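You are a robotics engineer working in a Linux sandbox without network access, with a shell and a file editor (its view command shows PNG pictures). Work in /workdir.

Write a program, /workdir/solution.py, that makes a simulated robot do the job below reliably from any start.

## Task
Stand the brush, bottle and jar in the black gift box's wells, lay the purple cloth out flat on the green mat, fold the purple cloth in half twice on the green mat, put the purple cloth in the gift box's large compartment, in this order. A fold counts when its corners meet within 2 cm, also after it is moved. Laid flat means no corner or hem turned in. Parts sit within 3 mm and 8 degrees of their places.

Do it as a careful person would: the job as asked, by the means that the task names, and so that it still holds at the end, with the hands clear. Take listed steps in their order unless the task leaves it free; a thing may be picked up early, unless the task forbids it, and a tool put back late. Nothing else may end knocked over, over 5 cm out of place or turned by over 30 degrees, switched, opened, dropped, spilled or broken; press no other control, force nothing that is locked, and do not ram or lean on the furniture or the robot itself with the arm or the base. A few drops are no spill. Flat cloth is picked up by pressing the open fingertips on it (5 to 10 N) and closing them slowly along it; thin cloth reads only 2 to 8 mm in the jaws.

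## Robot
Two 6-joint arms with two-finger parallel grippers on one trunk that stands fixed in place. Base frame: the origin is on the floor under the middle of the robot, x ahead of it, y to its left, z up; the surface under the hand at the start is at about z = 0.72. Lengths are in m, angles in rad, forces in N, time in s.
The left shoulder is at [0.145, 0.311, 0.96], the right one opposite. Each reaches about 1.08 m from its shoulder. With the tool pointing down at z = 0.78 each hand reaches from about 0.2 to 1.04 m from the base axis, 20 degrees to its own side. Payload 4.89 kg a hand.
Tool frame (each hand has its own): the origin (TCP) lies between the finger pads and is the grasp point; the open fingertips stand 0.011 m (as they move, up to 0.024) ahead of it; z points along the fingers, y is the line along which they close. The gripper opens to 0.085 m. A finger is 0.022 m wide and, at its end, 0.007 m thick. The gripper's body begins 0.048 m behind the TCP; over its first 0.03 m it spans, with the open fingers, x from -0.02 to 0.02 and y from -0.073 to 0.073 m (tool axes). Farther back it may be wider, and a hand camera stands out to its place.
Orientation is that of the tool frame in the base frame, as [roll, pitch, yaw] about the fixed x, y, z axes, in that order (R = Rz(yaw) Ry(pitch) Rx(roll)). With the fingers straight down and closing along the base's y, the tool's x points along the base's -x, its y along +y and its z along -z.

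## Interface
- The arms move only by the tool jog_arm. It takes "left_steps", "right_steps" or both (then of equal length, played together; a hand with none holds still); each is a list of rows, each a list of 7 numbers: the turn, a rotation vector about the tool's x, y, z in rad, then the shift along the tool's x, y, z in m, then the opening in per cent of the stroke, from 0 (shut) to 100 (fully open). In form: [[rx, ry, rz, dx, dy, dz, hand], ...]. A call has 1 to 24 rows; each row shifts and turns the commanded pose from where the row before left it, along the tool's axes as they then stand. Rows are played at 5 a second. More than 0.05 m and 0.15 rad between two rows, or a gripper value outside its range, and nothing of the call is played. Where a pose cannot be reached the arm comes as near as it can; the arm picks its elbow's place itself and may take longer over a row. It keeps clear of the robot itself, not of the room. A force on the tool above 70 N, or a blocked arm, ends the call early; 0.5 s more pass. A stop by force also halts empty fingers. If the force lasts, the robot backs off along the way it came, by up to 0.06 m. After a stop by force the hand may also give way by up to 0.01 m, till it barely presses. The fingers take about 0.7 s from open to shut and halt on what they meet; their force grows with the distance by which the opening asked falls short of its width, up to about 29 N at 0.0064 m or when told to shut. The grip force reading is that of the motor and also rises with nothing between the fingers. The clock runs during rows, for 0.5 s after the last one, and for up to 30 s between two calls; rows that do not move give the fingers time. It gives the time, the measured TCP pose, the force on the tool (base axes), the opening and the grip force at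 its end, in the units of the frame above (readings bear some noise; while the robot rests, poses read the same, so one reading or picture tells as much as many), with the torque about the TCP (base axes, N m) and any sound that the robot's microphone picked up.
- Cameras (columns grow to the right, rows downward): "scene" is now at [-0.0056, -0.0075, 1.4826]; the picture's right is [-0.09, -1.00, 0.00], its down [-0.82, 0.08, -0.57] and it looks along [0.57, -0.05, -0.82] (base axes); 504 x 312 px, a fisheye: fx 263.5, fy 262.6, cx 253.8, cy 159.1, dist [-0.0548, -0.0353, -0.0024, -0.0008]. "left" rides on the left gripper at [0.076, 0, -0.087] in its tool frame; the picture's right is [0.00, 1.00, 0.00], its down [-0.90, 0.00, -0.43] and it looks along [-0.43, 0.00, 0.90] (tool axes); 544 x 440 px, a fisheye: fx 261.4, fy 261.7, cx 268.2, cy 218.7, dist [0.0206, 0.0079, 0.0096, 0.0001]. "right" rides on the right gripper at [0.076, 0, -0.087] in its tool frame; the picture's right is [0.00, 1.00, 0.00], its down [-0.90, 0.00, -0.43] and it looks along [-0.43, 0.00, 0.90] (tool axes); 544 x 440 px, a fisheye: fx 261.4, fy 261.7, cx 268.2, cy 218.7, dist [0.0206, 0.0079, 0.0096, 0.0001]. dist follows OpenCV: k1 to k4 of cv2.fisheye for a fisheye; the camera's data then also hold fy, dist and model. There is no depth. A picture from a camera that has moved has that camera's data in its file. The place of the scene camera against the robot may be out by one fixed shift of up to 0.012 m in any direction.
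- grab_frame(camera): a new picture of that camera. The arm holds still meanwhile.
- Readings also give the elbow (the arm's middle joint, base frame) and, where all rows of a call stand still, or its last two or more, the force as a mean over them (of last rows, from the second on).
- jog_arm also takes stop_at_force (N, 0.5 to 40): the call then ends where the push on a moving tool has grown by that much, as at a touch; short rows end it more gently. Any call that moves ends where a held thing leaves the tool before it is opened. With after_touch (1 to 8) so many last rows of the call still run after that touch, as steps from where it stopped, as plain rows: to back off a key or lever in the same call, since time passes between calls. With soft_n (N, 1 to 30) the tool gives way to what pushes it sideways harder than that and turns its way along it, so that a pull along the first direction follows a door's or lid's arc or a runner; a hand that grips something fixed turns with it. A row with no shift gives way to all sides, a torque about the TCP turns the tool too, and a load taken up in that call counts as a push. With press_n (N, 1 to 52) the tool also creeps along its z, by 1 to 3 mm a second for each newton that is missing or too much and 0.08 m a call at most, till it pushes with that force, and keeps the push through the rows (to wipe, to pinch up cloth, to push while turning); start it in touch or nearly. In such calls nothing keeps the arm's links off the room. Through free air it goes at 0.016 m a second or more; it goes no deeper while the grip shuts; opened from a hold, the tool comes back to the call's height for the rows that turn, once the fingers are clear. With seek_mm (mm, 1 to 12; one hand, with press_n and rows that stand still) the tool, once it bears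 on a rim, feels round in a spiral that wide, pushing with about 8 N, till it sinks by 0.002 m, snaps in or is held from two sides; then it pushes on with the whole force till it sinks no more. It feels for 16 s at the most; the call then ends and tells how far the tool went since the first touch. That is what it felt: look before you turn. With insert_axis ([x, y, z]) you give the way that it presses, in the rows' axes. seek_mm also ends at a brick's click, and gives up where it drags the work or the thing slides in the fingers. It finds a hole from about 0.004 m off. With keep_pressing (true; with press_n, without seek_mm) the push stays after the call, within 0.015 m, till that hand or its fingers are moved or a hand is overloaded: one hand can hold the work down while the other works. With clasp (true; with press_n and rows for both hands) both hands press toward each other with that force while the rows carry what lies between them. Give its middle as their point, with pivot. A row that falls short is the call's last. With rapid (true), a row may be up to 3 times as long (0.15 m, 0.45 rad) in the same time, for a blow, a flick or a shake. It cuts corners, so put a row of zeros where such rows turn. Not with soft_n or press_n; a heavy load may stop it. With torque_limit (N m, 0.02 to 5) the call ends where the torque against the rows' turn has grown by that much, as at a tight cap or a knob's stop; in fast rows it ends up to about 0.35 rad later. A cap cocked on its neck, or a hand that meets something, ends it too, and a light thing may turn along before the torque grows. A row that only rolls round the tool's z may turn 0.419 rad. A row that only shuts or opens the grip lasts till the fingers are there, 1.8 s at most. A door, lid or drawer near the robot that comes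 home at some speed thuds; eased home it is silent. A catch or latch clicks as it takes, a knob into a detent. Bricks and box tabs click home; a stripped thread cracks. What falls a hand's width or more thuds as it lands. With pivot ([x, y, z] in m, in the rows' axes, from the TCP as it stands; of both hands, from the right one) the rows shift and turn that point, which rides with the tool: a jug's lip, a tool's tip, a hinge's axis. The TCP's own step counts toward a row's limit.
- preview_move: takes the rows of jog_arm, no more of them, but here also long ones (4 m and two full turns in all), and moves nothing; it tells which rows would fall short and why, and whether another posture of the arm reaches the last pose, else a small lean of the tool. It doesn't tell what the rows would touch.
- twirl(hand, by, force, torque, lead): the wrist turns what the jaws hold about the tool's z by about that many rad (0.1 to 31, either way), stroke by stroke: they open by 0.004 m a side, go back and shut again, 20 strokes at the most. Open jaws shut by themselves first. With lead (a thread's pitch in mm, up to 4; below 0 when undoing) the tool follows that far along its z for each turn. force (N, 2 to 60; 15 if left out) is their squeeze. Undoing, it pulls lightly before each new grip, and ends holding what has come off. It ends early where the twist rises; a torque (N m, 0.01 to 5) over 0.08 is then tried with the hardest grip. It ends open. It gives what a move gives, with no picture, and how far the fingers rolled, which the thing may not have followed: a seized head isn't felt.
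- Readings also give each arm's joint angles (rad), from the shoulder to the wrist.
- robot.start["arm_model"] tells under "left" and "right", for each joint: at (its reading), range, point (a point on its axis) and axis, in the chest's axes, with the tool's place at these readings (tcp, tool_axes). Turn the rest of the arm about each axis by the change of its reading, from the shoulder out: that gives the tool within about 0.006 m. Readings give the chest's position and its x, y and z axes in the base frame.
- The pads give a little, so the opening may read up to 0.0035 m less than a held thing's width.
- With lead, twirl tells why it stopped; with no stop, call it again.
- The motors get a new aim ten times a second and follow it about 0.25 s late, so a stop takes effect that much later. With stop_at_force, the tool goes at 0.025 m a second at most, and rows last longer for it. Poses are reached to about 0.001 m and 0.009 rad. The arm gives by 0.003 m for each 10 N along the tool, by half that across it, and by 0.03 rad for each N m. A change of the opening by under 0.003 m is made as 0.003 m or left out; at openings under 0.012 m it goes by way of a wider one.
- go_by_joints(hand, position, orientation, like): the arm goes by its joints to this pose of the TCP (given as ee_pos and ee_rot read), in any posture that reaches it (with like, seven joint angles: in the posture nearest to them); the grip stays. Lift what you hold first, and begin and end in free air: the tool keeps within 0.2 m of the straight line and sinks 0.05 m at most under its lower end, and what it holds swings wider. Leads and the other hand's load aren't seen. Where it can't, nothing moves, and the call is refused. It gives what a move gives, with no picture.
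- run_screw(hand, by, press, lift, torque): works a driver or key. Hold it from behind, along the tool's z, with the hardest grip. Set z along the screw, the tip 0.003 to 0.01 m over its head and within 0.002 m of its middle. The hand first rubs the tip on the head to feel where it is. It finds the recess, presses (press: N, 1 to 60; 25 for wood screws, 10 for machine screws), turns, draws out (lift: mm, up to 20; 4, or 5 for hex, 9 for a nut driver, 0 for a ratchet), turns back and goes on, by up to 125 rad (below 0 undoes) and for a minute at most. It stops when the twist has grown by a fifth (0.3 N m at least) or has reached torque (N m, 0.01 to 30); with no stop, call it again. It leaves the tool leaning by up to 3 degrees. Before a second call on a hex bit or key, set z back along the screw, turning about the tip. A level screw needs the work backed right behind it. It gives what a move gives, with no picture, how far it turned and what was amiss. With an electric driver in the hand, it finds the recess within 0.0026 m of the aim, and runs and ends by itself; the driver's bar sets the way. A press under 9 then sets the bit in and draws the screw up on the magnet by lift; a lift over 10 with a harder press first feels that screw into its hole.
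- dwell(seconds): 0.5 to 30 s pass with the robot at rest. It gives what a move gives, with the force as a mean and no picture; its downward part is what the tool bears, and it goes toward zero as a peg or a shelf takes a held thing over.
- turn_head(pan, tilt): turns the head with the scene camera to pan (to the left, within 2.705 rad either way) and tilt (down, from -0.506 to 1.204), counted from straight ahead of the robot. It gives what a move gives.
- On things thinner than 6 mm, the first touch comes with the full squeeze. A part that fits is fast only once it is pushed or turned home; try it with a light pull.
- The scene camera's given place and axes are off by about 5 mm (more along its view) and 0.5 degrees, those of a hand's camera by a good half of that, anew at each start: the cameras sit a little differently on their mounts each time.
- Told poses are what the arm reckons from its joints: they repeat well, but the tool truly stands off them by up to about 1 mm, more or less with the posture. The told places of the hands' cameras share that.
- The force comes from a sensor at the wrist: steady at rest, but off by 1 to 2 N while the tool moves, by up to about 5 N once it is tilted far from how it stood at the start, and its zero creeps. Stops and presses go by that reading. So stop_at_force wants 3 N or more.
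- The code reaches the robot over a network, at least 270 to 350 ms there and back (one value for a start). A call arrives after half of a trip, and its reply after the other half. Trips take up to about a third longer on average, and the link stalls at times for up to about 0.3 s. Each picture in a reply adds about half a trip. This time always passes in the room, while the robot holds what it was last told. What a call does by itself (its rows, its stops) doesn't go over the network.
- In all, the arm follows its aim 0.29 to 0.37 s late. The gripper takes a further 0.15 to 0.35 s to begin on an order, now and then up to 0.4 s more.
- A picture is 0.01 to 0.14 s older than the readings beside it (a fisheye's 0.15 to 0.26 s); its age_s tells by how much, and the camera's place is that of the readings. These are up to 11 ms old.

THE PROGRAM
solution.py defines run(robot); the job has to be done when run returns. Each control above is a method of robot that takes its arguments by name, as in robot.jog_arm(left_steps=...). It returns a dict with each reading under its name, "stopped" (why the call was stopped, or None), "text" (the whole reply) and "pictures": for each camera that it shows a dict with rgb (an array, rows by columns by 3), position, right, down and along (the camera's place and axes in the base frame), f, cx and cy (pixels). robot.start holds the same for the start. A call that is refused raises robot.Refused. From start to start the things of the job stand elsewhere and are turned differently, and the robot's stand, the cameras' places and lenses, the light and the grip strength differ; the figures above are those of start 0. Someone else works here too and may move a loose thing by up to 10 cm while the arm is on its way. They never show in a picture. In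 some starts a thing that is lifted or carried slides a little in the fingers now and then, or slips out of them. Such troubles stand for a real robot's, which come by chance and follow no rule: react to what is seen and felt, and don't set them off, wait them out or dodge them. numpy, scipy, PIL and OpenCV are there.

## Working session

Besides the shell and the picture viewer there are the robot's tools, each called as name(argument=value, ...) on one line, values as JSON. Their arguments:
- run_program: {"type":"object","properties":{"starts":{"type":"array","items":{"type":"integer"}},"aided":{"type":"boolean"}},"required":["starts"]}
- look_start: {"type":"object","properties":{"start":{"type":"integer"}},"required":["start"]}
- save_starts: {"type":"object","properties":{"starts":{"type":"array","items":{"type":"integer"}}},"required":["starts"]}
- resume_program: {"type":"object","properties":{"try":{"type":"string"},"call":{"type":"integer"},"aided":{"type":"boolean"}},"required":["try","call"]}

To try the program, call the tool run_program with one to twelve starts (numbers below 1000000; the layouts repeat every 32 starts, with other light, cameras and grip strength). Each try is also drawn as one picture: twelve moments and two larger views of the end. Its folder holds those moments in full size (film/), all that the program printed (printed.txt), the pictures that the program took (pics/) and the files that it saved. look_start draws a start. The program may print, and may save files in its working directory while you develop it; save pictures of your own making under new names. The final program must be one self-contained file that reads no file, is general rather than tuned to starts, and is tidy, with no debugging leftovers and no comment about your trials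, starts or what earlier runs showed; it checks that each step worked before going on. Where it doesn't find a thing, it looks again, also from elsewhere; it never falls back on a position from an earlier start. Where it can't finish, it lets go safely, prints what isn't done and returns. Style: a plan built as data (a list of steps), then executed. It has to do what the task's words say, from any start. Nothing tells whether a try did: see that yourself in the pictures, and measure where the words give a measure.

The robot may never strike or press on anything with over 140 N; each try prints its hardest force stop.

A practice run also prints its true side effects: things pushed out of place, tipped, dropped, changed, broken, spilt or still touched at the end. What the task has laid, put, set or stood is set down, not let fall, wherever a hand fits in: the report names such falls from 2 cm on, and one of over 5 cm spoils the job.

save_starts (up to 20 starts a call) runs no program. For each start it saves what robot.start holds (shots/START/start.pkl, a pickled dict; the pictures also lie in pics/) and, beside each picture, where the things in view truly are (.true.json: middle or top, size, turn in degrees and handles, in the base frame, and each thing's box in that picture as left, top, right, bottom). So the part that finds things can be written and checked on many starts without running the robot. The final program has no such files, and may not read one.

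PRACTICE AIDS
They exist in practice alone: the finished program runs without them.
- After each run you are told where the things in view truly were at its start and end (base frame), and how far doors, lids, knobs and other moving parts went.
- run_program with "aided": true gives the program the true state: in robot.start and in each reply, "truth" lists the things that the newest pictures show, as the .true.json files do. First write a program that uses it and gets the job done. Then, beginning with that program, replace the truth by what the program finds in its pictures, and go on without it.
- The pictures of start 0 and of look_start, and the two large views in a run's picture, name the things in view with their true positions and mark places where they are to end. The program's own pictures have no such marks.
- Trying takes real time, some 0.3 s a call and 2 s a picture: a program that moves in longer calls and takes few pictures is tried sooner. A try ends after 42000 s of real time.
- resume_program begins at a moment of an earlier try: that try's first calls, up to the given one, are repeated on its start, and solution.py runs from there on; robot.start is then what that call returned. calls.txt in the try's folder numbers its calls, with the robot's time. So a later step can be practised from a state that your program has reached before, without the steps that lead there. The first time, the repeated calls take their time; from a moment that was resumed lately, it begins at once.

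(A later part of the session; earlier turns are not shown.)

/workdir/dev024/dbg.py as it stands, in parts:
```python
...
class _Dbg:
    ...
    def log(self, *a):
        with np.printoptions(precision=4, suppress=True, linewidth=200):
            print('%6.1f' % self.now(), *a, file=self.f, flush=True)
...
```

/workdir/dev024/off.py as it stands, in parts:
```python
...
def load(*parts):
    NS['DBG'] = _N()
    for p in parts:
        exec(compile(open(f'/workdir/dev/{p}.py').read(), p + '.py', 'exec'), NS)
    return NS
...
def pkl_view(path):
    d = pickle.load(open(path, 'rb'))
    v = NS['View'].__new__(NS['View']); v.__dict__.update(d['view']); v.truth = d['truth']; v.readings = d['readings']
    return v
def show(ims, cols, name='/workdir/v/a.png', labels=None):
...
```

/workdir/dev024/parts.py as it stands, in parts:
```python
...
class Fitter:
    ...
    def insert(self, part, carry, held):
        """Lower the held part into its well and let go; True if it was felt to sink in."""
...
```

```bash
cd /workdir; for s in 97 106 108 100 103 114 99; do echo == $s; grep "flat v\|heights\|laying\|pinched v\|hanging v\|carried v\|FOLDED" runs/024_start$s/log.txt | awk '/flat v/{p=1} p; /FOLDED2/{exit}' | sed -e 's/  */ /g' -e 's/, /,/g' -e 's/open.*dg//' | cut -d' ' -f2- | cut -c1-150; done
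```

```text
== 97
870.5 flat v 96  [416 394] [[-182,-134,1],[99,-115,16],[108,164,4],[-186,156,2]]
877.5 heights v 98 [ 2. -0. 8. 4.] true [ 2. 1. 16. 4.] gaps [2. 3. 6. 2.] true [-1. -3. 9. -1.]
918.1 pinched v 103 [0.0021,0.0021] [[-131,149,-16],[-121,-133,-1],[126,-150,-13],[128,143,-15]]
918.1 laying 1.38 lead [-0.0292 0.9996] tip 0.68 at [ 0.724 -0.28 ]
926.3 hanging v 104 [0.0021,0.0021] [[-8,152,-122],[-22,-129,-124],[5,-147,-132],[1,145,-129]]
932.0 carried v 105 [0.0021,0.0021] [[-132,149,-5],[-124,-130,14],[-130,-149,-2],[-131,144,-5]]
956.7 FOLDED1 [(4,[-1,4,1]),(25,[6,19,16])]
990.1 pinched v 112 [0.0031,0.0031] [[128,80,-16],[-90,81,1],[-118,87,-15],[129,77,-17]]
990.1 laying 0.8 lead [-0.9999 -0.0148] tip 0.6 at [ 0.676 -0.224]
hanging v 113 [0.0031,0.0031] [[5,77,-130],[-43,61,-98],[-19,69,-137],[0,67,-140]]
carried v 114 [0.0036,0.0031] [[-118,85,-2],[-103,59,15],[-133,81,-2],[-133,74,-7]]
FOLDED2 41 [[4,11,7],[19,-15,24],[-12,5,7],[-12,-2,2]]
== 106
flat v 119  [414 395] [[110,187,7],[-168,176,16],[-184,-104,3],[108,-107,7]]
heights v 121 [ 0. 4. 6. 10.] true [ 3. 7. 7. 16.] gaps [ 4. 3. 0. 12.] true [-1. -0. -4. 18.]
pinched v 126 [0.0024,0.002] [[133,-147,-11],[117,132,-2],[-132,144,-17],[-128,-148,-10]]
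laying 0.77 lead [0.0172 0.9999] tip 0.68 at [ 0.724 -0.21 ]
hanging v 127 [0.0024,0.002] [[21,-145,-135],[11,132,-122],[-9,149,-128],[-3,-141,-135]]
carried v 128 [0.0024,0.002] [[-133,-151,-5],[-118,128,-5],[-134,145,7],[-133,-147,1]]
FOLDED1 [(7,[0,-4,-6]),(26,[15,-18,-12])]
pinched v 135 [0.0032,0.006] [[-112,88,-18],[114,59,-18],[131,75,-6],[-107,88,-13]]
laying 0.69 lead [-0.9999 0.0144] tip 0.6 at [ 0.676 -0.098]
hanging v 136 [0.0032,0.006] [[6,73,-134],[2,57,-120],[18,72,-130],[-8,76,-125]]
carried v 137 [0.0036,0.0048] [[-129,80,-1],[-116,60,0],[-120,82,-3],[-121,80,5]]
FOLDED2 25 [[-8,5,6],[6,-16,7],[1,7,5],[0,5,13]]
== 108
670.1 flat v 73  [412 406] [[-108,-158,1],[-99,132,1],[190,127,1],[181,-162,15]]
677.1 heights v 75 [-2. -2. -2. 13.] true [ 1. 1. 1. 15.] gaps [1. 6. 6. 9.] true [-2. 2. -3. 9.]
716.4 pinched v 80 [0.0028,0.0024] [[129,146,-17],[-130,142,-17],[-129,-149,-17],[126,-143,-3]]
716.4 laying 1.05 lead [-0.0269 0.9996] tip 0.68 at [0.45 0.036]
724.5 hanging v 81 [0.0028,0.0024] [[18,146,-130],[-1,141,-134],[3,-149,-132],[19,-141,-127]]
729.1 carried v 82 [0.0028,0.0024] [[-129,147,-1],[-134,142,-1],[-131,-149,-3],[-118,-134,-6]]
751.9 FOLDED1 [(7,[5,5,0]),(21,[13,16,-2])]
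773.4 pinched v 89 [0.0041,0.0048] [[120,79,-13],[111,83,-14],[-129,73,-17],[-114,60,-18]]
773.4 laying 0.68 lead [-0.9993 -0.0387] tip 0.6 at [0.522 0.008]
782.6 hanging v 90 [0.0041,0.0048] [[12,68,-139],[12,76,-125],[-11,75,-132],[4,61,-124]]
787.4 carried v 91 [0.0041,0.0048] [[-136,70,-7],[-122,77,-7],[-134,74,-3],[-121,58,-4]]
805.0 FOLDED2 21 [[-7,0,1],[6,7,1],[-5,5,4],[6,-12,4]]
== 100
636.1 flat v 70  [412 398] [[189,141,2],[-101,152,6],[-110,-142,5],[169,-140,10]]
643.0 heights v 72 [4. 6. 0. 6.] true [ 5. 6. 2. 10.] gaps [4. 5. 2. 7.] true [ 0. 2. -3. 10.]
666.0 pinched v 77 [0.0021,0.0024] [[-130,-149,-18],[-130,142,-13],[132,142,-15],[121,-138,-9]]
666.0 laying 1.16 lead [ 0.0317 -0.9995] tip 0.68 at [0.454 0.008]
674.6 hanging v 78 [0.0021,0.0024] [[19,152,-130],[7,-138,-137],[-2,-144,-136],[4,136,-128]]
679.2 carried v 79 [0.0021,0.0024] [[-131,151,-2],[-135,-144,-6],[-135,-144,-1],[-124,138,6]]
699.1 FOLDED1 [(17,[-7,13,-8]),(5,[0,0,-5])]
732.3 pinched v 86 [0.0028,0.0038] [[144,66,-13],[-132,75,-20],[-129,78,-14],[119,66,-7]]
755.7 FOLDED1 [(25,[1,24,-6]),(9,[-3,5,-7])]
781.9 pinched v 93 [0.0105,0.0028] [[134,70,-12],[-125,68,-18],[-129,63,-13],[108,68,-5]]
803.4 FOLDED1 [(26,[-1,25,-7]),(8,[-4,4,-6])]
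833.9 pinched v 100 [0.0095,0.0032] [[131,71,-13],[-127,68,-19],[-129,64,-15],[106,67,-6]]
833.9 laying 0.87 lead [-0.9999 -0.0103] tip 0.6 at [0.526 0.008]
843.9 hanging v 101 [0.0095,0.0032] [[-18,-69,-140],[8,-64,-141],[21,-55,-131],[-24,-57,-105]]
849.3 carried v 102 [0.0038,0.0032] [[-137,-79,1],[-140,-61,-5],[-127,-61,-7],[-96,-73,9]]
867.7 FOLDED2 47 [[-12,-10,9],[-15,8,2],[-2,8,1],[28,-6,17]]
== 103
627.5 flat v 71  [415 409] [[-101,-150,2],[-101,143,8],[188,148,1],[193,-142,11]]
634.8 heights v 73 [ 4. -2. 7. 1.] true [ 8. 1. 11. 2.] gaps [1. 3. 1. 1.] true [-1. -2. -0. -4.]
663.6 pinched v 78 [0.0026,0.0026] [[130,150,-17],[-130,145,-11],[-127,-148,-17],[130,-144,-7]]
663.6 laying 0.76 lead [0.017 0.9999] tip 0.68 at [0.476 0.036]
670.9 hanging v 79 [0.0026,0.0026] [[18,151,-131],[3,135,-134],[-5,-148,-130],[18,-139,-133]]
675.6 carried v 80 [0.0026,0.0026] [[-131,150,-3],[-134,141,3],[-130,-149,-5],[-133,-147,-6]]
694.3 FOLDED1 [(11,[3,9,-6]),(4,[-3,2,-1])]
729.4 pinched v 87 [0.0045,0.0045] [[123,82,-16],[107,85,-9],[-125,57,-12],[-132,65,-18]]
729.4 laying 0.76 lead [-1. 0.006] tip 0.6 at [0.548 0.008]
739.1 hanging v 88 [0.0045,0.0045] [[-2,73,-139],[5,79,-121],[-19,49,-115],[-6,63,-137]]
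744.7 carried v 89 [0.0038,0.0045] [[-136,77,-8],[-119,85,-8],[-117,51,3],[-136,70,-6]]
763.0 FOLDED2 36 [[-9,5,1],[9,15,1],[10,-19,13],[-10,-1,3]]
== 114
756.3 flat v 76  [413 403] [[178,-151,4],[-106,-146,9],[-112,143,7],[177,141,2]]
763.5 heights v 78 [ 8. 4. -0. 3.] true [9. 7. 2. 4.] gaps [4. 1. 6. 3.] true [ 0. -3. 2. -0.]
792.1 pinched v 83 [0.0023,0.0023] [[131,-145,-14],[130,143,-9],[-129,149,-11],[-131,-140,-16]]
792.1 laying 0.7 lead [-0.0029 1. ] tip 0.68 at [0.476 0.036]
799.0 hanging v 84 [0.0023,0.0023] [[30,-141,-131],[-1,139,-133],[-20,147,-130],[6,-137,-133]]
803.9 carried v 85 [0.0023,0.0023] [[-132,-147,-5],[-134,144,-5],[-132,148,2],[-135,-140,2]]
822.1 FOLDED1 [(11,[3,-7,-8]),(8,[-2,-4,-7])]
857.6 pinched v 92 [0.0053,0.0039] [[-116,70,-18],[122,84,-18],[120,85,-12],[-103,72,-12]]
857.6 laying 0.67 lead [-1. 0.0052] tip 0.6 at [0.548 0.008]
867.0 hanging v 93 [0.0053,0.0039] [[-6,45,-129],[9,72,-133],[25,84,-121],[-11,49,-112]]
871.9 carried v 94 [0.0048,0.0044] [[-128,53,-3],[-126,76,4],[-109,94,-8],[-115,56,4]]
890.9 FOLDED2 45 [[-8,-17,6],[-6,6,13],[11,24,1],[4,-14,14]]
== 99
753.9 flat v 93  [407 403] [[-178,163,1],[102,169,1],[119,-116,1],[-172,-126,4]]
760.8 heights v 95 [ 4. 3. -2. 2.] true [1. 4. 1. 1.] gaps [7. 1. 7. 8.] true [ 2. -4. 1. 3.]
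795.4 pinched v 100 [0.0024,0.0024] [[127,146,-17],[126,-139,-17],[-127,-149,-17],[-132,145,-13]]
795.4 laying 0.85 lead [-0.0126 0.9999] tip 0.68 at [ 0.726 -0.228]
801.7 hanging v 101 [0.0024,0.0024] [[-5,145,-133],[5,-137,-133],[-9,-144,-135],[-13,148,-128]]
806.5 carried v 102 [0.0024,0.0024] [[-132,148,-1],[-129,-143,-5],[-131,-148,-1],[-134,145,1]]
829.5 FOLDED1 [(5,[3,3,-2]),(7,[2,5,-4])]
868.2 pinched v 109 [0.0056,0.0038] [[131,76,-13],[-128,70,-18],[-133,72,-13],[126,78,-11]]
868.2 laying 0.73 lead [-0.9998 -0.019 ] tip 0.6 at [ 0.678 -0.2 ]
877.4 hanging v 110 [0.0053,0.0038] [[17,72,-136],[-7,66,-136],[-13,74,-130],[18,76,-132]]
882.3 carried v 111 [0.0053,0.0038] [[-132,79,-5],[-134,75,-3],[-128,81,8],[-124,82,-7]]
900.4 FOLDED2 16 [[-3,-1,3],[-4,-5,5],[1,2,16],[5,3,1]]
```

```bash
cd /workdir; for s in 97 106 108 100 103; do echo == $s; grep "rough v\|heights\|iron 1\|crimp\|STEP fold\|hem v\|bunched" runs/024_start$s/log.txt | awk '/STEP fold/{exit} /rough/{p=1} p' | sed -e 's/  */ /g' -e 's/, /,/g' -e 's/open.*dg//' -e 's/\. / /g' | cut -c1-120 | grep -v "rough\|hem v" | tail -11; done
```

```text
== 97
 738.9 heights v 83 [6 6 4 2.] true [ 1 12 4 1.] gaps [18 10 4 15.] true [14 17 0 13.]
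 738.9 iron 1 0 0.059 True
 767.8 heights v 86 [-2 6 1 0.] true [ 1 12 4 1.] gaps [ 8 10 3 15.] true [ 3 17 -1 12.]
 767.8 iron 1 1 0.059 True
 797.5 heights v 89 [ 0 13 2 2.] true [ 1 16 4 1.] gaps [ 5 6 3 15.] true [ 1 11 1 12.]
 797.5 iron 1 3 0.059 True
 867.1 heights v 95 [2 0 8 4.] true [ 2 1 16 4.] gaps [2 3 6 1.] true [-1 -4 9 -1.]
== 106
1141.4 heights v 99 [9 1 0 6.] true [17 3 4 10.] gaps [11 4 5 0.] true [20 1 1 -2.]
1141.4 iron 1 0 0.059 True
1179.6 heights v 102 [12 -1 2 4.] true [17 2 5 8.] gaps [10 4 6 1.] true [19 1 1 -2.]
1214.0 heights v 107 [ 1 4 2 11.] true [ 4 7 7 17.] gaps [ 4 2 1 10.] true [-1 -1 -3 17.]
1214.0 iron 1 3 0.059 True
1250.0 heights v 110 [-1 5 4 10.] true [ 2 8 8 17.] gaps [ 4 3 0 12.] true [-1 -0 -2 20.]
1250.0 crimp 3
1289.2 heights v 113 [-0 6 8 12.] true [ 2 8 8 16.] gaps [ 4 2 -0 15.] true [-0 -0 -2 21.]
1320.1 heights v 118 [ 0 4 6 10.] true [ 3 7 7 16.] gaps [ 4 3 -0 11.] true [-1 -1 -3 18.]
== 108
 633.9 heights v 69 [-3 1 -2 11.] true [ 1 1 1 15.] gaps [1 6 7 7.] true [-2 2 -2 8.]
 633.9 crimp 3
 666.6 heights v 72 [-4 -1 -2 12.] true [ 1 1 1 15.] gaps [2 5 6 8.] true [-2 1 -2 8.]
== 100
 599.0 heights v 66 [4 4 4 6.] true [ 4 6 5 10.] gaps [ 4 6 -1 7.] true [-1 2 -4 9.]
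 599.0 iron 1 3 0.059 True
 632.6 heights v 69 [4 6 0 6.] true [ 5 6 2 10.] gaps [5 5 2 6.] true [-0 1 -2 9.]
== 103
 552.9 heights v 64 [ 1 5 -2 10.] true [ 2 7 1 28.] gaps [ 3 2 3 21.] true [-2 -0 -3 35.]
 552.9 iron 1 3 0.059 True
 589.9 heights v 67 [ 6 -2 22 0.] true [ 8 1 25 2.] gaps [2 3 0 2.] true [-0 -4 8 -4.]
 589.9 crimp 2
 624.0 heights v 70 [ 4 -2 8 2.] true [ 8 1 11 2.] gaps [2 3 1 1.] true [-1 -2 -1 -4.]
```

```bash
cd /workdir; cat t/cz.py | head -30; cat dev/grid.py
```

```text
import sys; sys.path.insert(0,'/workdir/dev')
from off import *
N=load('core','things')
ims=[];labs=[]
for a in sys.argv[2:]:
    r,s,n,k=a.split(':'); v=pkl_view(f'/workdir/runs/{r}_start{s}/d/v{int(n):03d}.pkl')
    c=np.array(v.truth['purple cloth']['own_corners'])[int(k)]
    p=v.project(c); x,y=p.round().astype(int); h=int(0.04*260/np.linalg.norm(c-v.place))
    im=cv2.copyMakeBorder(v.rgb,h,h,h,h,cv2.BORDER_CONSTANT)[y:y+2*h,x:x+2*h]
    im=cv2.resize(np.clip(im*1.6,0,255).astype(np.uint8),(240,240),interpolation=cv2.INTER_CUBIC); cv2.circle(im,(120,120),3,(255,255,0),1)
    ims.append(im); labs.append(a+' z%d'%((c[2]-.72)*1000))
show(ims,int(sys.argv[1]),labels=labs)
"""grid.py RUNPREFIX CELL [pattern] : one row per start of the debug pictures"""
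import sys,glob,re,os
from PIL import Image, ImageDraw
pre,cell=sys.argv[1],int(sys.argv[2]); pat=sys.argv[3] if len(sys.argv)>3 else ''
only=sys.argv[4].split(',') if len(sys.argv)>4 else None
runs=sorted(glob.glob(f'/workdir/runs/{pre}_*'),key=lambda r:int(re.findall(r'start(\d+)',r)[0]))
if only: runs=[r for r in runs if re.findall(r'start(\d+)',r)[0] in only]
rows=[[(re.findall(r'start(\d+)',r)[0],f) for f in sorted(glob.glob(r+'/d/*.png')) if re.search(pat,os.path.basename(f))] for r in runs]
maxc=2000//cell
if max(map(len,rows))>maxc or max(map(len,rows))*2<=maxc or os.environ.get('FLOW'):
    flat=[x for r in rows for x in r]; rows=[flat[i:i+maxc] for i in range(0,len(flat),maxc)]
W=Image.new('RGB',(cell*max(map(len,rows)),cell*len(rows)))
for i,r in enumerate(rows):
    for j,(s,f) in enumerate(r):
        im=Image.open(f).convert('RGB'); im.thumbnail((cell,cell),Image.LANCZOS) if max(im.size)>=cell else None
        if max(im.size)<cell: k=cell/max(im.size); im=im.resize((int(im.width*k),int(im.height*k)),Image.LANCZOS)
        ImageDraw.Draw(im).text((2,2),s+':'+os.path.basename(f)[:-4],fill=(255,255,0))
        W.paste(im,(j*cell,i*cell))
W.save('/workdir/v/a.png'); print(W.size)
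```

```bash
cd /workdir; python t/cz.py 6 024:97:94:1 024:97:95:1 024:97:113:1 024:106:109:1 024:106:110:1 024:106:118:1 024:108:68:3 024:108:69:3 024:108:72:3 024:100:68:3 024:100:69:3 024:103:70:3; grep "heights v 1[01]" runs/024_start106/log.txt | head -1 | cut -c1-50
```

```text
(480, 1440, 3)
1179.6      heights v 102 [12. -1.  2.  4.] true [
```

View /workdir/v/a.png

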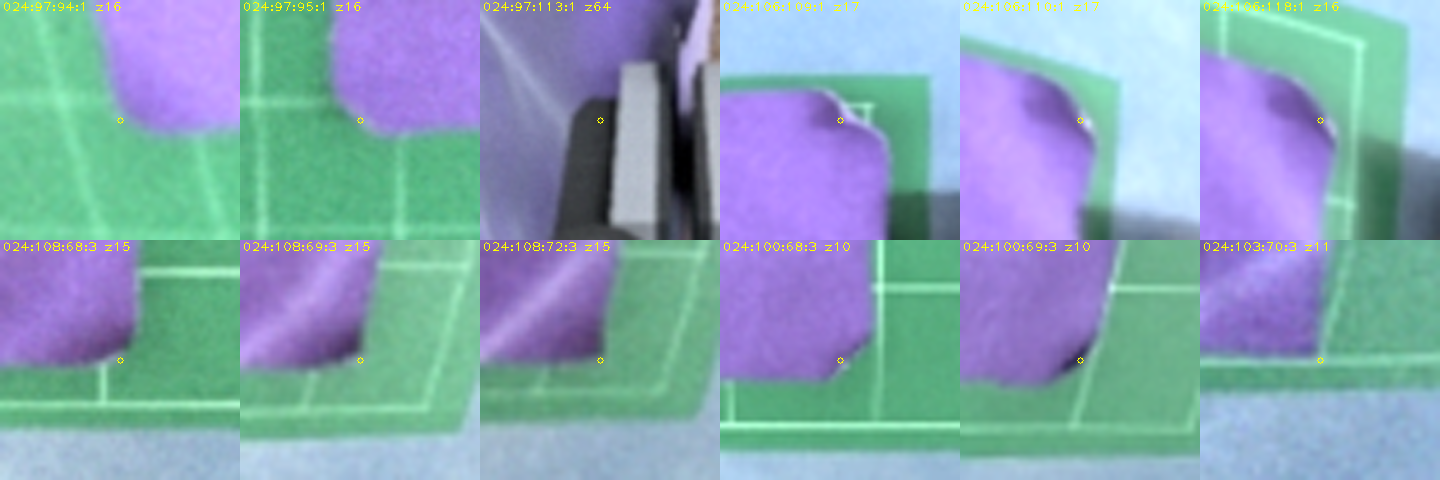

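```bash
cd /workdir; cat dev/off.py | head -40; cat > t/rg.py <<'E'
import sys,re; sys.path.insert(0,'/workdir/dev')
from off import *
N=load('core','things')
ims=[];labs=[]
run=sys.argv[1]
for s in sys.argv[2].split(','):
    L=open(f'/workdir/runs/{run}_start{s}/log.txt').read()
    vs=[int(x) for x in re.findall(r'pinched v (\d+)',L)]
    n=vs[int(sys.argv[3]) if len(sys.argv)>3 else 1]
    for k in (n-2,n-1):
        v=pkl_view(f'/workdir/runs/{run}_start{s}/d/v{k:03d}.pkl')
        im=np.clip(v.rgb[40:330,30:514]*1.4,0,255).astype(np.uint8)
        ims.append(cv2.resize(im,(400,240),interpolation=cv2.INTER_AREA)); labs.append(f'{s} {v.cam}')
show(ims,4,labels=labs)
E
python t/rg.py 024 99,96,103,114,121,127
```

```text
"""offline helpers"""
import sys, json, pickle, glob, os
sys.path.insert(0, '/workdir/dev')
import numpy as np, cv2
from PIL import Image
NS = {}
class _N:
    def __getattr__(s, k): return lambda *a, **k: None
def load(*parts):
    NS['DBG'] = _N()
    for p in parts:
        exec(compile(open(f'/workdir/dev/{p}.py').read(), p + '.py', 'exec'), NS)
    return NS
def file_view(path):
    j = json.load(open(path + '.json'))
    j = j.get('camera', j)
    j['rgb'] = np.array(Image.open(path + '.png').convert('RGB'))
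    v = NS['View'](j, None, (0., 0.)); v.opening = None if 'scene' in path else 100
    return v
def pkl_view(path):
    d = pickle.load(open(path, 'rb'))
    v = NS['View'].__new__(NS['View']); v.__dict__.update(d['view']); v.truth = d['truth']; v.readings = d['readings']
    return v
def show(ims, cols, name='/workdir/v/a.png', labels=None):
    h = max(i.shape[0] for i in ims); w = max(i.shape[1] for i in ims)
    rows = (len(ims) + cols - 1) // cols
    W = np.zeros((rows * h, cols * w, 3), np.uint8)
    for k, i in enumerate(ims):
        if i.ndim == 2: i = np.dstack([i] * 3)
        i = np.ascontiguousarray(i.astype(np.uint8))
        if labels: cv2.putText(i, str(labels[k]), (2, 11), cv2.FONT_HERSHEY_PLAIN, 0.9, (255, 255, 0), 1)
        W[(k // cols) * h:(k // cols) * h + i.shape[0], (k % cols) * w:(k % cols) * w + i.shape[1]] = i
    cv2.imwrite(name, W[..., ::-1]); print(W.shape)
(720, 1600, 3)
```

View /workdir/v/a.png

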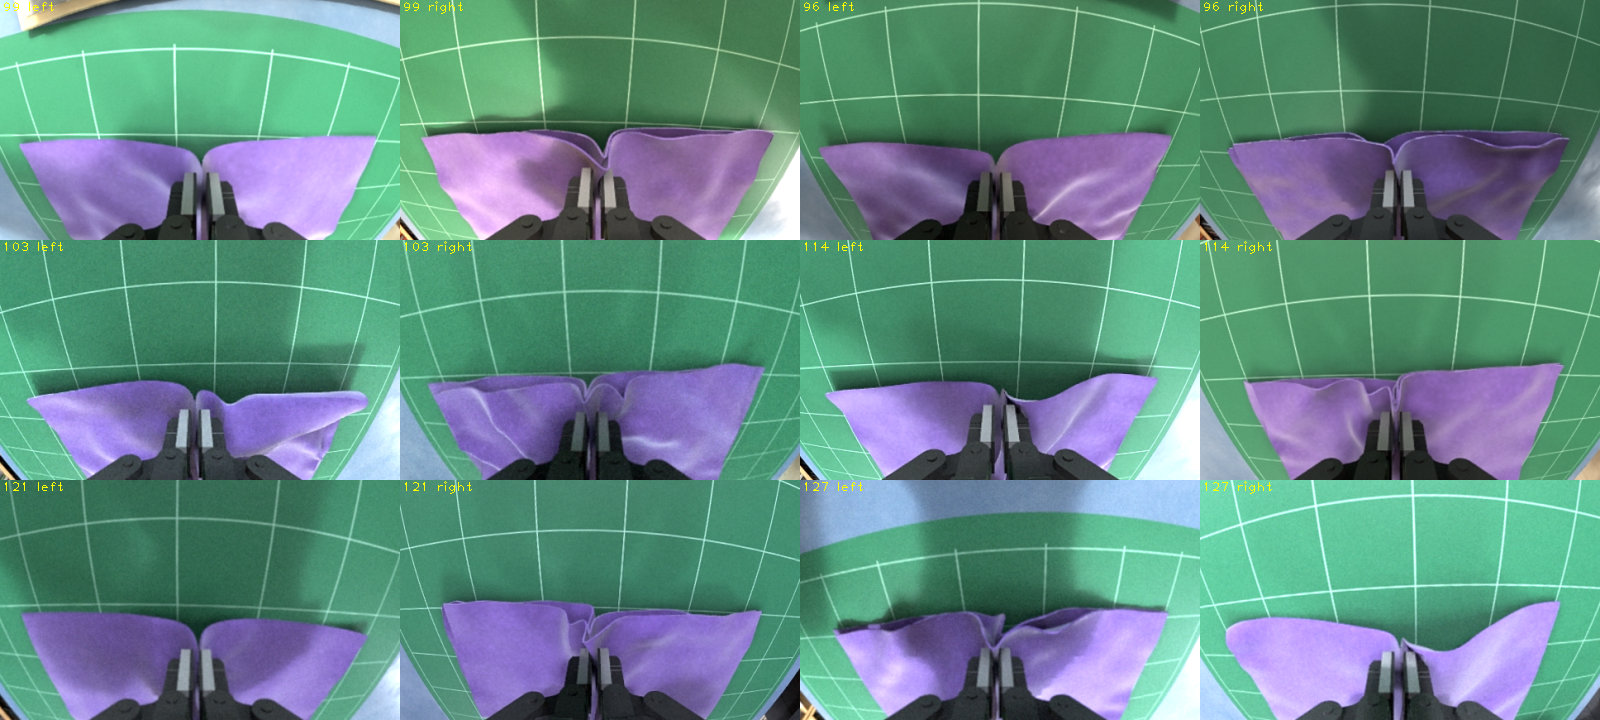

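```bash
cd /workdir; for s in 99 96 121 97 106 108 100 103 114 127; do echo -n "$s "; grep -A1 "folded1" runs/024_start$s/log.txt | head -2 | sed -e 's/sides.*//' -e 's/  */ /g' | cut -d' ' -f3- | tr '\n' ' ' | cut -c1-100; awk '/take fold/{n++} n==2 && /press|shut/' runs/024_start$s/log.txt | head -2 | sed -e 's/  */ /g' -e 's/array//g' -e 's/, /,/g' | cut -d' ' -f3- | cut -c1-220; done; FLOW=1 python dev/grid.py 024 330 'folded1' 99,96,121,103,114,127
```

```text
99 folded1 v 104 open 0.5 top 11  seen 0.51 [143 293 147 289] gaps [0 1 6 2] [0 1 6 2] flaw 149.3 
press (12,0.024,0.006) [('right',[0.9,0.3,12.6],[-0.14,0.12,0.02],0.0046,0.0245),('left',[1.2,-0.9,12.7],[0.34,0.23,-0.04],0.0038,0.0245)]
shut [('right',[0.1,0.3,2.7],0.0059,0.0038),('left',[1.2,-1.6,2.4],0.0039,0.0056)]
96 folded1 v 93 open 0.51 top 13  seen 0.51 [144 295 144 292] gaps [-1 1 3 1] [0 2 3 1] flaw 148.5 
press (12,0.024,0.006) [('right',[-1.8,0.3,11.1],[-0.12,0.3,-0.02],0.004,0.0248),('left',[-0.3,1.1,12.6],[0.02,-0.05,0.01],0.0036,0.0241)]
shut [('right',[0.3,0.3,-0.1],0.0048,0.0029),('left',[0.6,0.3,3.5],0.0036,0.004)]
121 folded1 v 88 open 0.51 top 13  seen 0.51 [144 294 143 290] gaps [2 2 4 0] [2 2 4 0] flaw 149.3 
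press (12,0.024,0.006) [('right',[1.8,1.3,10.0],[-0.15,0.17,0.03],0.0034,0.0224),('left',[-2.3,1.9,13.5],[0.09,0.12,0.02],0.0034,0.0224)]
shut [('right',[1.0,1.4,5.4],0.0066,0.0047),('left',[0.2,-0.2,1.4],0.004,0.0031)]
97 folded1 v 107 open 0.51 top 20  seen 0.51 [145 296 143 290] gaps [1 6 3 1] [1 6 3 1] flaw 149.5 
press (12,0.028,0.0069) [('right',[2.4,0.3,11.1],[-0.08,-0.13,-0.02],0.0036,0.0161),('left',[-1.8,1.2,12.1],[0.08,0.1,0.01],0.0024,0.0156)]
shut [('right',[0.0,1.3,5.0],0.0061,0.0036),('left',[-0.3,-1.6,2.0],0.0028,0.0031)]
106 v 130 open 0.51 top 14  0.52 [295 145 292 146] gaps [2 2 1 1] [2 2 1 2] flaw 146.8 
(12,0.028,0.0069) [('right',[1.3,-0.1,11.7],[0.01,-0.3,-0.02],0.0038,0.016),('left',[-2.0,-0.9,12.5],[0.16,0.27,-0.02],0.0034,0.016)]
[('right',[-0.9,-0.2,2.4],0.006,0.0076),('left',[0.4,-0.9,0.4],0.0037,0.0032)]
108 folded1 v 84 open 0.52 top 12  seen 0.51 [144 291 146 293] gaps [-1 1 5 -2] [-1 1 5 -2] flaw 148.0 
press (12,0.024,0.006) [('right',[-0.6,2.1,13.3],[-0.22,-0.01,-0.02],0.0033,0.0239),('left',[0.1,-1.4,10.2],[-0.03,0.0,0.02],0.0026,0.0239)]
shut [('right',[-1.3,1.0,0.8],0.0045,0.0181),('left',[-0.4,-0.3,0.5],0.0048,0.0196)]
100 folded1 v 81 open 0.51 top 15  seen 0.51 [143 291 143 293] gaps [ 1 3 -2 5] [ 1 4 -2 5] flaw 149.1 
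press (12,0.028,0.0069) [('left',[0.3,-0.8,6.0],[0.01,-0.01,-0.03],0.004,0.0143),('right',[-1.6,-0.6,12.7],[-0.09,0.11,-0.01],0.0036,0.0147)]
shut [('left',[0.2,-0.5,0.6],0.0057,0.0028),('right',[-0.6,0.8,0.2],0.0052,0.0038)]
103 folded1 v 82 open 0.51 top 13  seen 0.51 [296 143 288 145] gaps [ 4 5 -1 -2] [ 4 5 0 -2] flaw 149.5 
press (12,0.024,0.006) [('right',[-0.5,-1.2,13.5],[-0.17,0.07,-0.02],0.0036,0.023),('left',[1.1,-0.5,11.0],[0.15,0.05,0.02],0.0036,0.023)]
shut [('right',[-1.0,0.2,2.5],0.0045,0.0061),('left',[0.4,-1.1,0.4],0.0044,0.0045)]
114 folded1 v 87 open 0.53 top 13  seen 0.51 [292 144 292 146] gaps [ 1 5 -2 3] [ 1 6 -2 3] flaw 147.8 
press (12,0.024,0.006) [('right',[-0.1,-0.1,12.3],[0.11,-0.21,-0.03],0.0038,0.0244),('left',[0.1,1.6,11.5],[-0.12,0.08,-0.01],0.0034,0.0237)]
shut [('right',[-0.5,0.2,4.3],0.0063,0.0069),('left',[-1.0,0.1,3.4],0.0053,0.0053)]
127 folded1 v 90 open 0.5 top 16  seen 0.5 [147 295 143 287] gaps [4 2 9 0] [4 2 9 0] flaw 149.2 
press (12,0.028,0.0069) [('left',[1.2,1.0,11.6],[0.06,-0.01,0.0],0.0037,0.0163),('right',[0.2,0.5,12.7],[-0.06,0.0,0.01],0.0032,0.0163)]
shut [('left',[0.2,-0.1,1.8],0.0057,0.0051),('right',[0.6,0.7,3.0],0.0061,0.0048)]
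(1980, 660)
```

View /workdir/v/a.png

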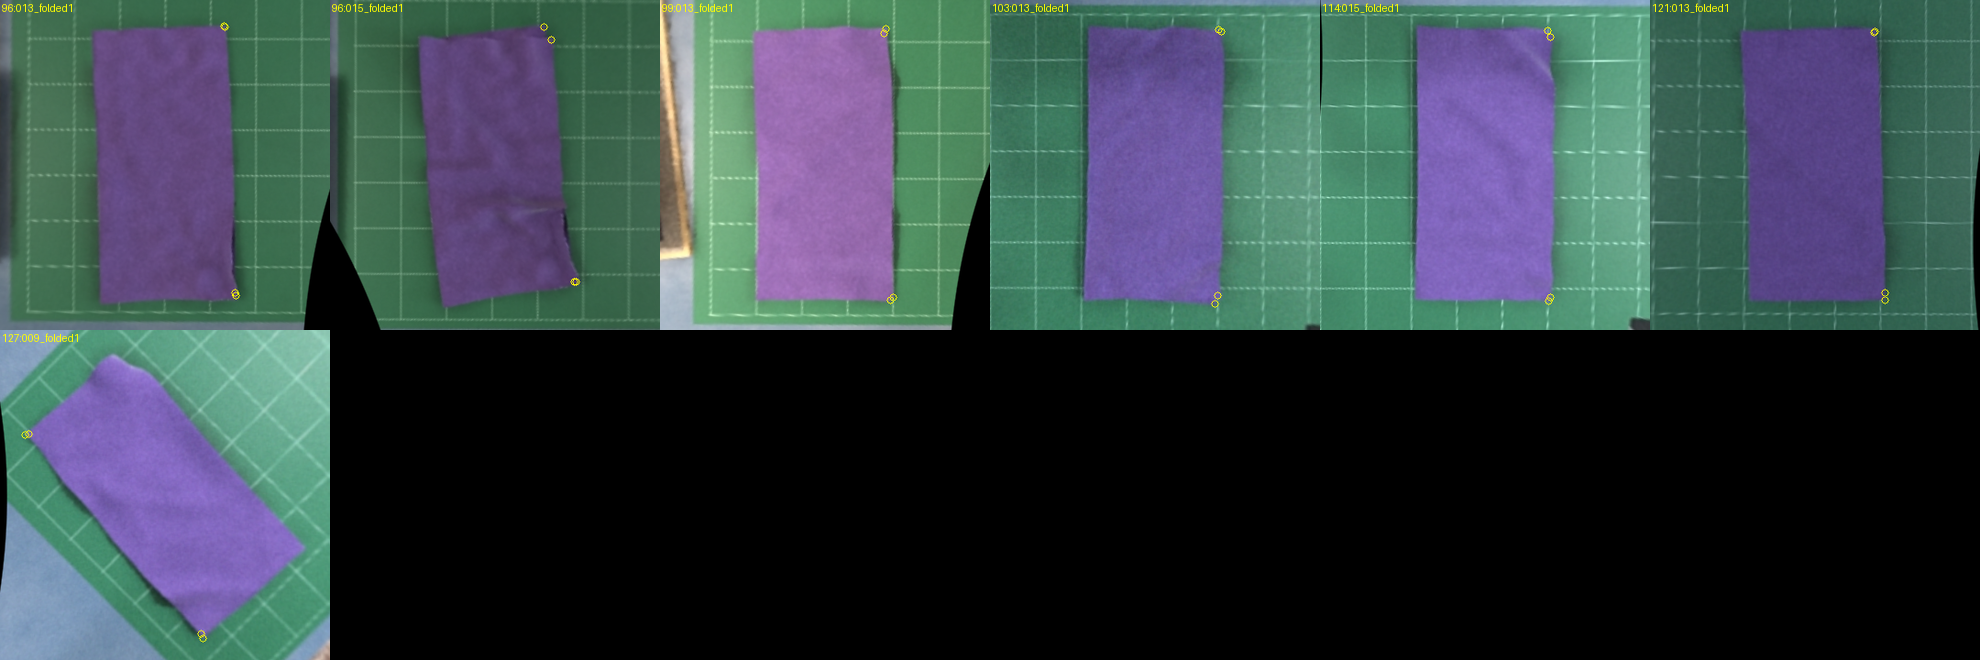

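```bash
cd /workdir; cat > t/po.py <<'E'
import sys,re; sys.path.insert(0,'/workdir/dev')
from off import *
from scipy.spatial.transform import Rotation as R
N=load('core','things')
for run in sys.argv[1:]:
  for f in sorted(glob.glob(f'/workdir/runs/{run}_start*/log.txt')):
    L=open(f).read(); d=os.path.dirname(f)
    for m in re.finditer(r'folded1 v (\d+)((?:(?!folded1).)*?)pinched v (\d+) (\[.*?\]) (\[\[.*?\]\])(.*?)(FOLDED\d \S+)',L,re.S):
        a=pkl_view(f'{d}/d/v{int(m[1]):03d}.pkl'); b=pkl_view(f'{d}/d/v{int(m[3]):03d}.pkl')
        c=np.array(a.truth['purple cloth']['own_corners'])[:,:2]; mid=c.mean(0)
        u=np.linalg.svd(c-mid)[2][0]; w=np.array([-u[1],u[0]])
        out=[]
        for h in ('left','right'):
            t=np.array(b.readings[h+'_ee_pos'])+R.from_euler('xyz',b.readings[h+'_ee_rot']).as_matrix()[:,2]*0.024
            cen=np.array(a.truth['purple cloth']['centre'][:2])
            out.append((abs((t[:2]-mid)@w),(t[:2]-mid)@u,(t[:2]-cen)@u,b.readings[h+'_opening']))
        out.sort()
        re_=re.search(r'reaches (\[.*?\])',m[6])
        nip=re.search(r'take fold (.*?\))',m[2])
        print(run,d.split('start')[1],nip[1],'hem: in %.0f off %.0f/%.0f op %.1f | spine: in %.0f off %.0f/%.0f op %.1f'%tuple(np.array(out).ravel()*1000),re_ and re_[1],m[7])
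E
python t/po.py 022 023 024 | cut -c1-170
```

```text
022 37 0.05 (10, 0.026, 0.0078) hem: in 24 off -1/-2 op 5.2 | spine: in 121 off -0/-1 op 3.2 [130. 132. 127. 129.] FOLDED2 17
022 38 0.05 (10, 0.026, 0.0078) hem: in 19 off -2/-4 op 2.0 | spine: in 114 off 3/1 op 3.2 [132. 120. 118. 133.] FOLDED2 56
022 40 0.05 (10, 0.026, 0.0078) hem: in 25 off 1/-0 op 5.1 | spine: in 117 off 0/-1 op 2.1 [132. 134. 132. 134.] FOLDED2 11
022 41 0.05 (10, 0.026, 0.0078) hem: in 24 off 4/1 op 9.6 | spine: in 117 off 4/2 op 3.5 [124. 125. 129. 118.] FOLDED2 36
022 43 0.05 (10, 0.026, 0.0078) hem: in 21 off 6/1 op 4.7 | spine: in 115 off 7/2 op 4.3 [128. 128. 124. 127.] FOLDED2 39
022 44 0.05 (10, 0.026, 0.0078) hem: in 28 off -2/-1 op 3.6 | spine: in 123 off 1/2 op 3.6 [132. 133. 131. 123.] FOLDED2 26
022 47 0.05 (10, 0.026, 0.0078) hem: in 23 off -0/1 op 4.0 | spine: in 119 off -1/0 op 3.3 [111. 118. 129. 114.] FOLDED1 [(10,
022 47 0.05 (10, 0.026, 0.0078) hem: in 21 off -3/-1 op 4.3 | spine: in 113 off -5/-4 op 3.6 [123. 101. 111. 119.] FOLDED1 [(10,
022 53 0.05 (10, 0.026, 0.0078) hem: in 24 off -1/-1 op 3.6 | spine: in 118 off -1/-2 op 3.6 [127. 123. 119. 120.] FOLDED2 29
022 83 0.05 (10, 0.026, 0.0078) hem: in 20 off 1/1 op 10.5 | spine: in 114 off -2/-2 op 4.3 [137. 120. 127. 135.] FOLDED1 [(7,
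023 67 0.045 (12, 0.026, 0.0084) hem: in 25 off -3/-3 op 2.0 | spine: in 120 off -4/-3 op 2.7 [131. 127. 129. 138.] FOLDED2 104
023 68 0.045 (12, 0.021, 0.0084) hem: in 25 off 0/-1 op 4.0 | spine: in 120 off 0/-1 op 3.2 [134. 121. 126. 136.] FOLDED2 23
023 74 0.045 (12, 0.026, 0.0084) hem: in 23 off -2/-1 op 3.8 | spine: in 117 off -1/0 op 4.9 [130. 131. 130. 140.] FOLDED2 22
023 77 0.045 (12, 0.021, 0.0084) hem: in 22 off -0/0 op 4.1 | spine: in 118 off -1/-0 op 4.1 [130. 135. 132. 131.] FOLDED2 16
023 95 0.045 (12, 0.026, 0.0084) hem: in 17 off -2/-0 op 10.8 | spine: in 115 off -4/-3 op 2.3 [132. 135. 130. 128.] FOLDED2 180
024 100 0.044 (12, 0.028, 0.0069) hem: in 26 off 0/2 op 2.8 | spine: in 119 off -2/1 op 3.8 [140. 129. 131. 134.] FOLDED1 [(25,
024 100 0.054 (12, 0.032, 0.005) hem: in 26 off -3/1 op 9.5 | spine: in 117 off -5/-1 op 3.2 [128. 124. 120. 123.] FOLDED2 47
024 103 0.048 (12, 0.024, 0.006) hem: in 26 off 1/2 op 4.5 | spine: in 119 off 1/1 op 4.5 [124. 133. 125. 125.] FOLDED2 36
024 106 0.044 (12, 0.028, 0.0069) hem: in 22 off 4/-2 op 6.0 | spine: in 119 off 6/-0 op 3.2 [130. 132. 139. 122.] FOLDED2 25
024 108 0.048 (12, 0.024, 0.006) hem: in 21 off 2/-4 op 4.8 | spine: in 117 off 4/-2 op 4.1 [128. 125. 121. 132.] FOLDED2 21
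024 114 0.048 (12, 0.024, 0.006) hem: in 26 off -1/0 op 3.9 | spine: in 121 off -2/-1 op 5.3 [115. 130. 125. 115.] FOLDED2 45
024 121 0.048 (12, 0.024, 0.006) hem: in 27 off -2/1 op 3.6 | spine: in 121 off -3/-1 op 3.1 [131. 127. 130. 121.] FOLDED2 16
024 127 0.044 (12, 0.028, 0.0069) hem: in 24 off 1/1 op 3.2 | spine: in 121 off 2/2 op 4.8 [129. 122. 118. 137.] FOLDED2 26
024 96 0.048 (12, 0.024, 0.006) hem: in 27 off 1/0 op 2.3 | spine: in 121 off -0/-1 op 4.0 [134. 132. 129. 136.] FOLDED1 [(16,
024 97 0.044 (12, 0.028, 0.0069) hem: in 25 off 6/1 op 3.1 | spine: in 119 off 9/4 op 3.1 [129. 132. 135. 125.] FOLDED2 41
024 99 0.048 (12, 0.024, 0.006) hem: in 24 off 3/1 op 3.8 | spine: in 120 off 3/2 op 5.6 [132. 132. 132. 136.] FOLDED2 16
```

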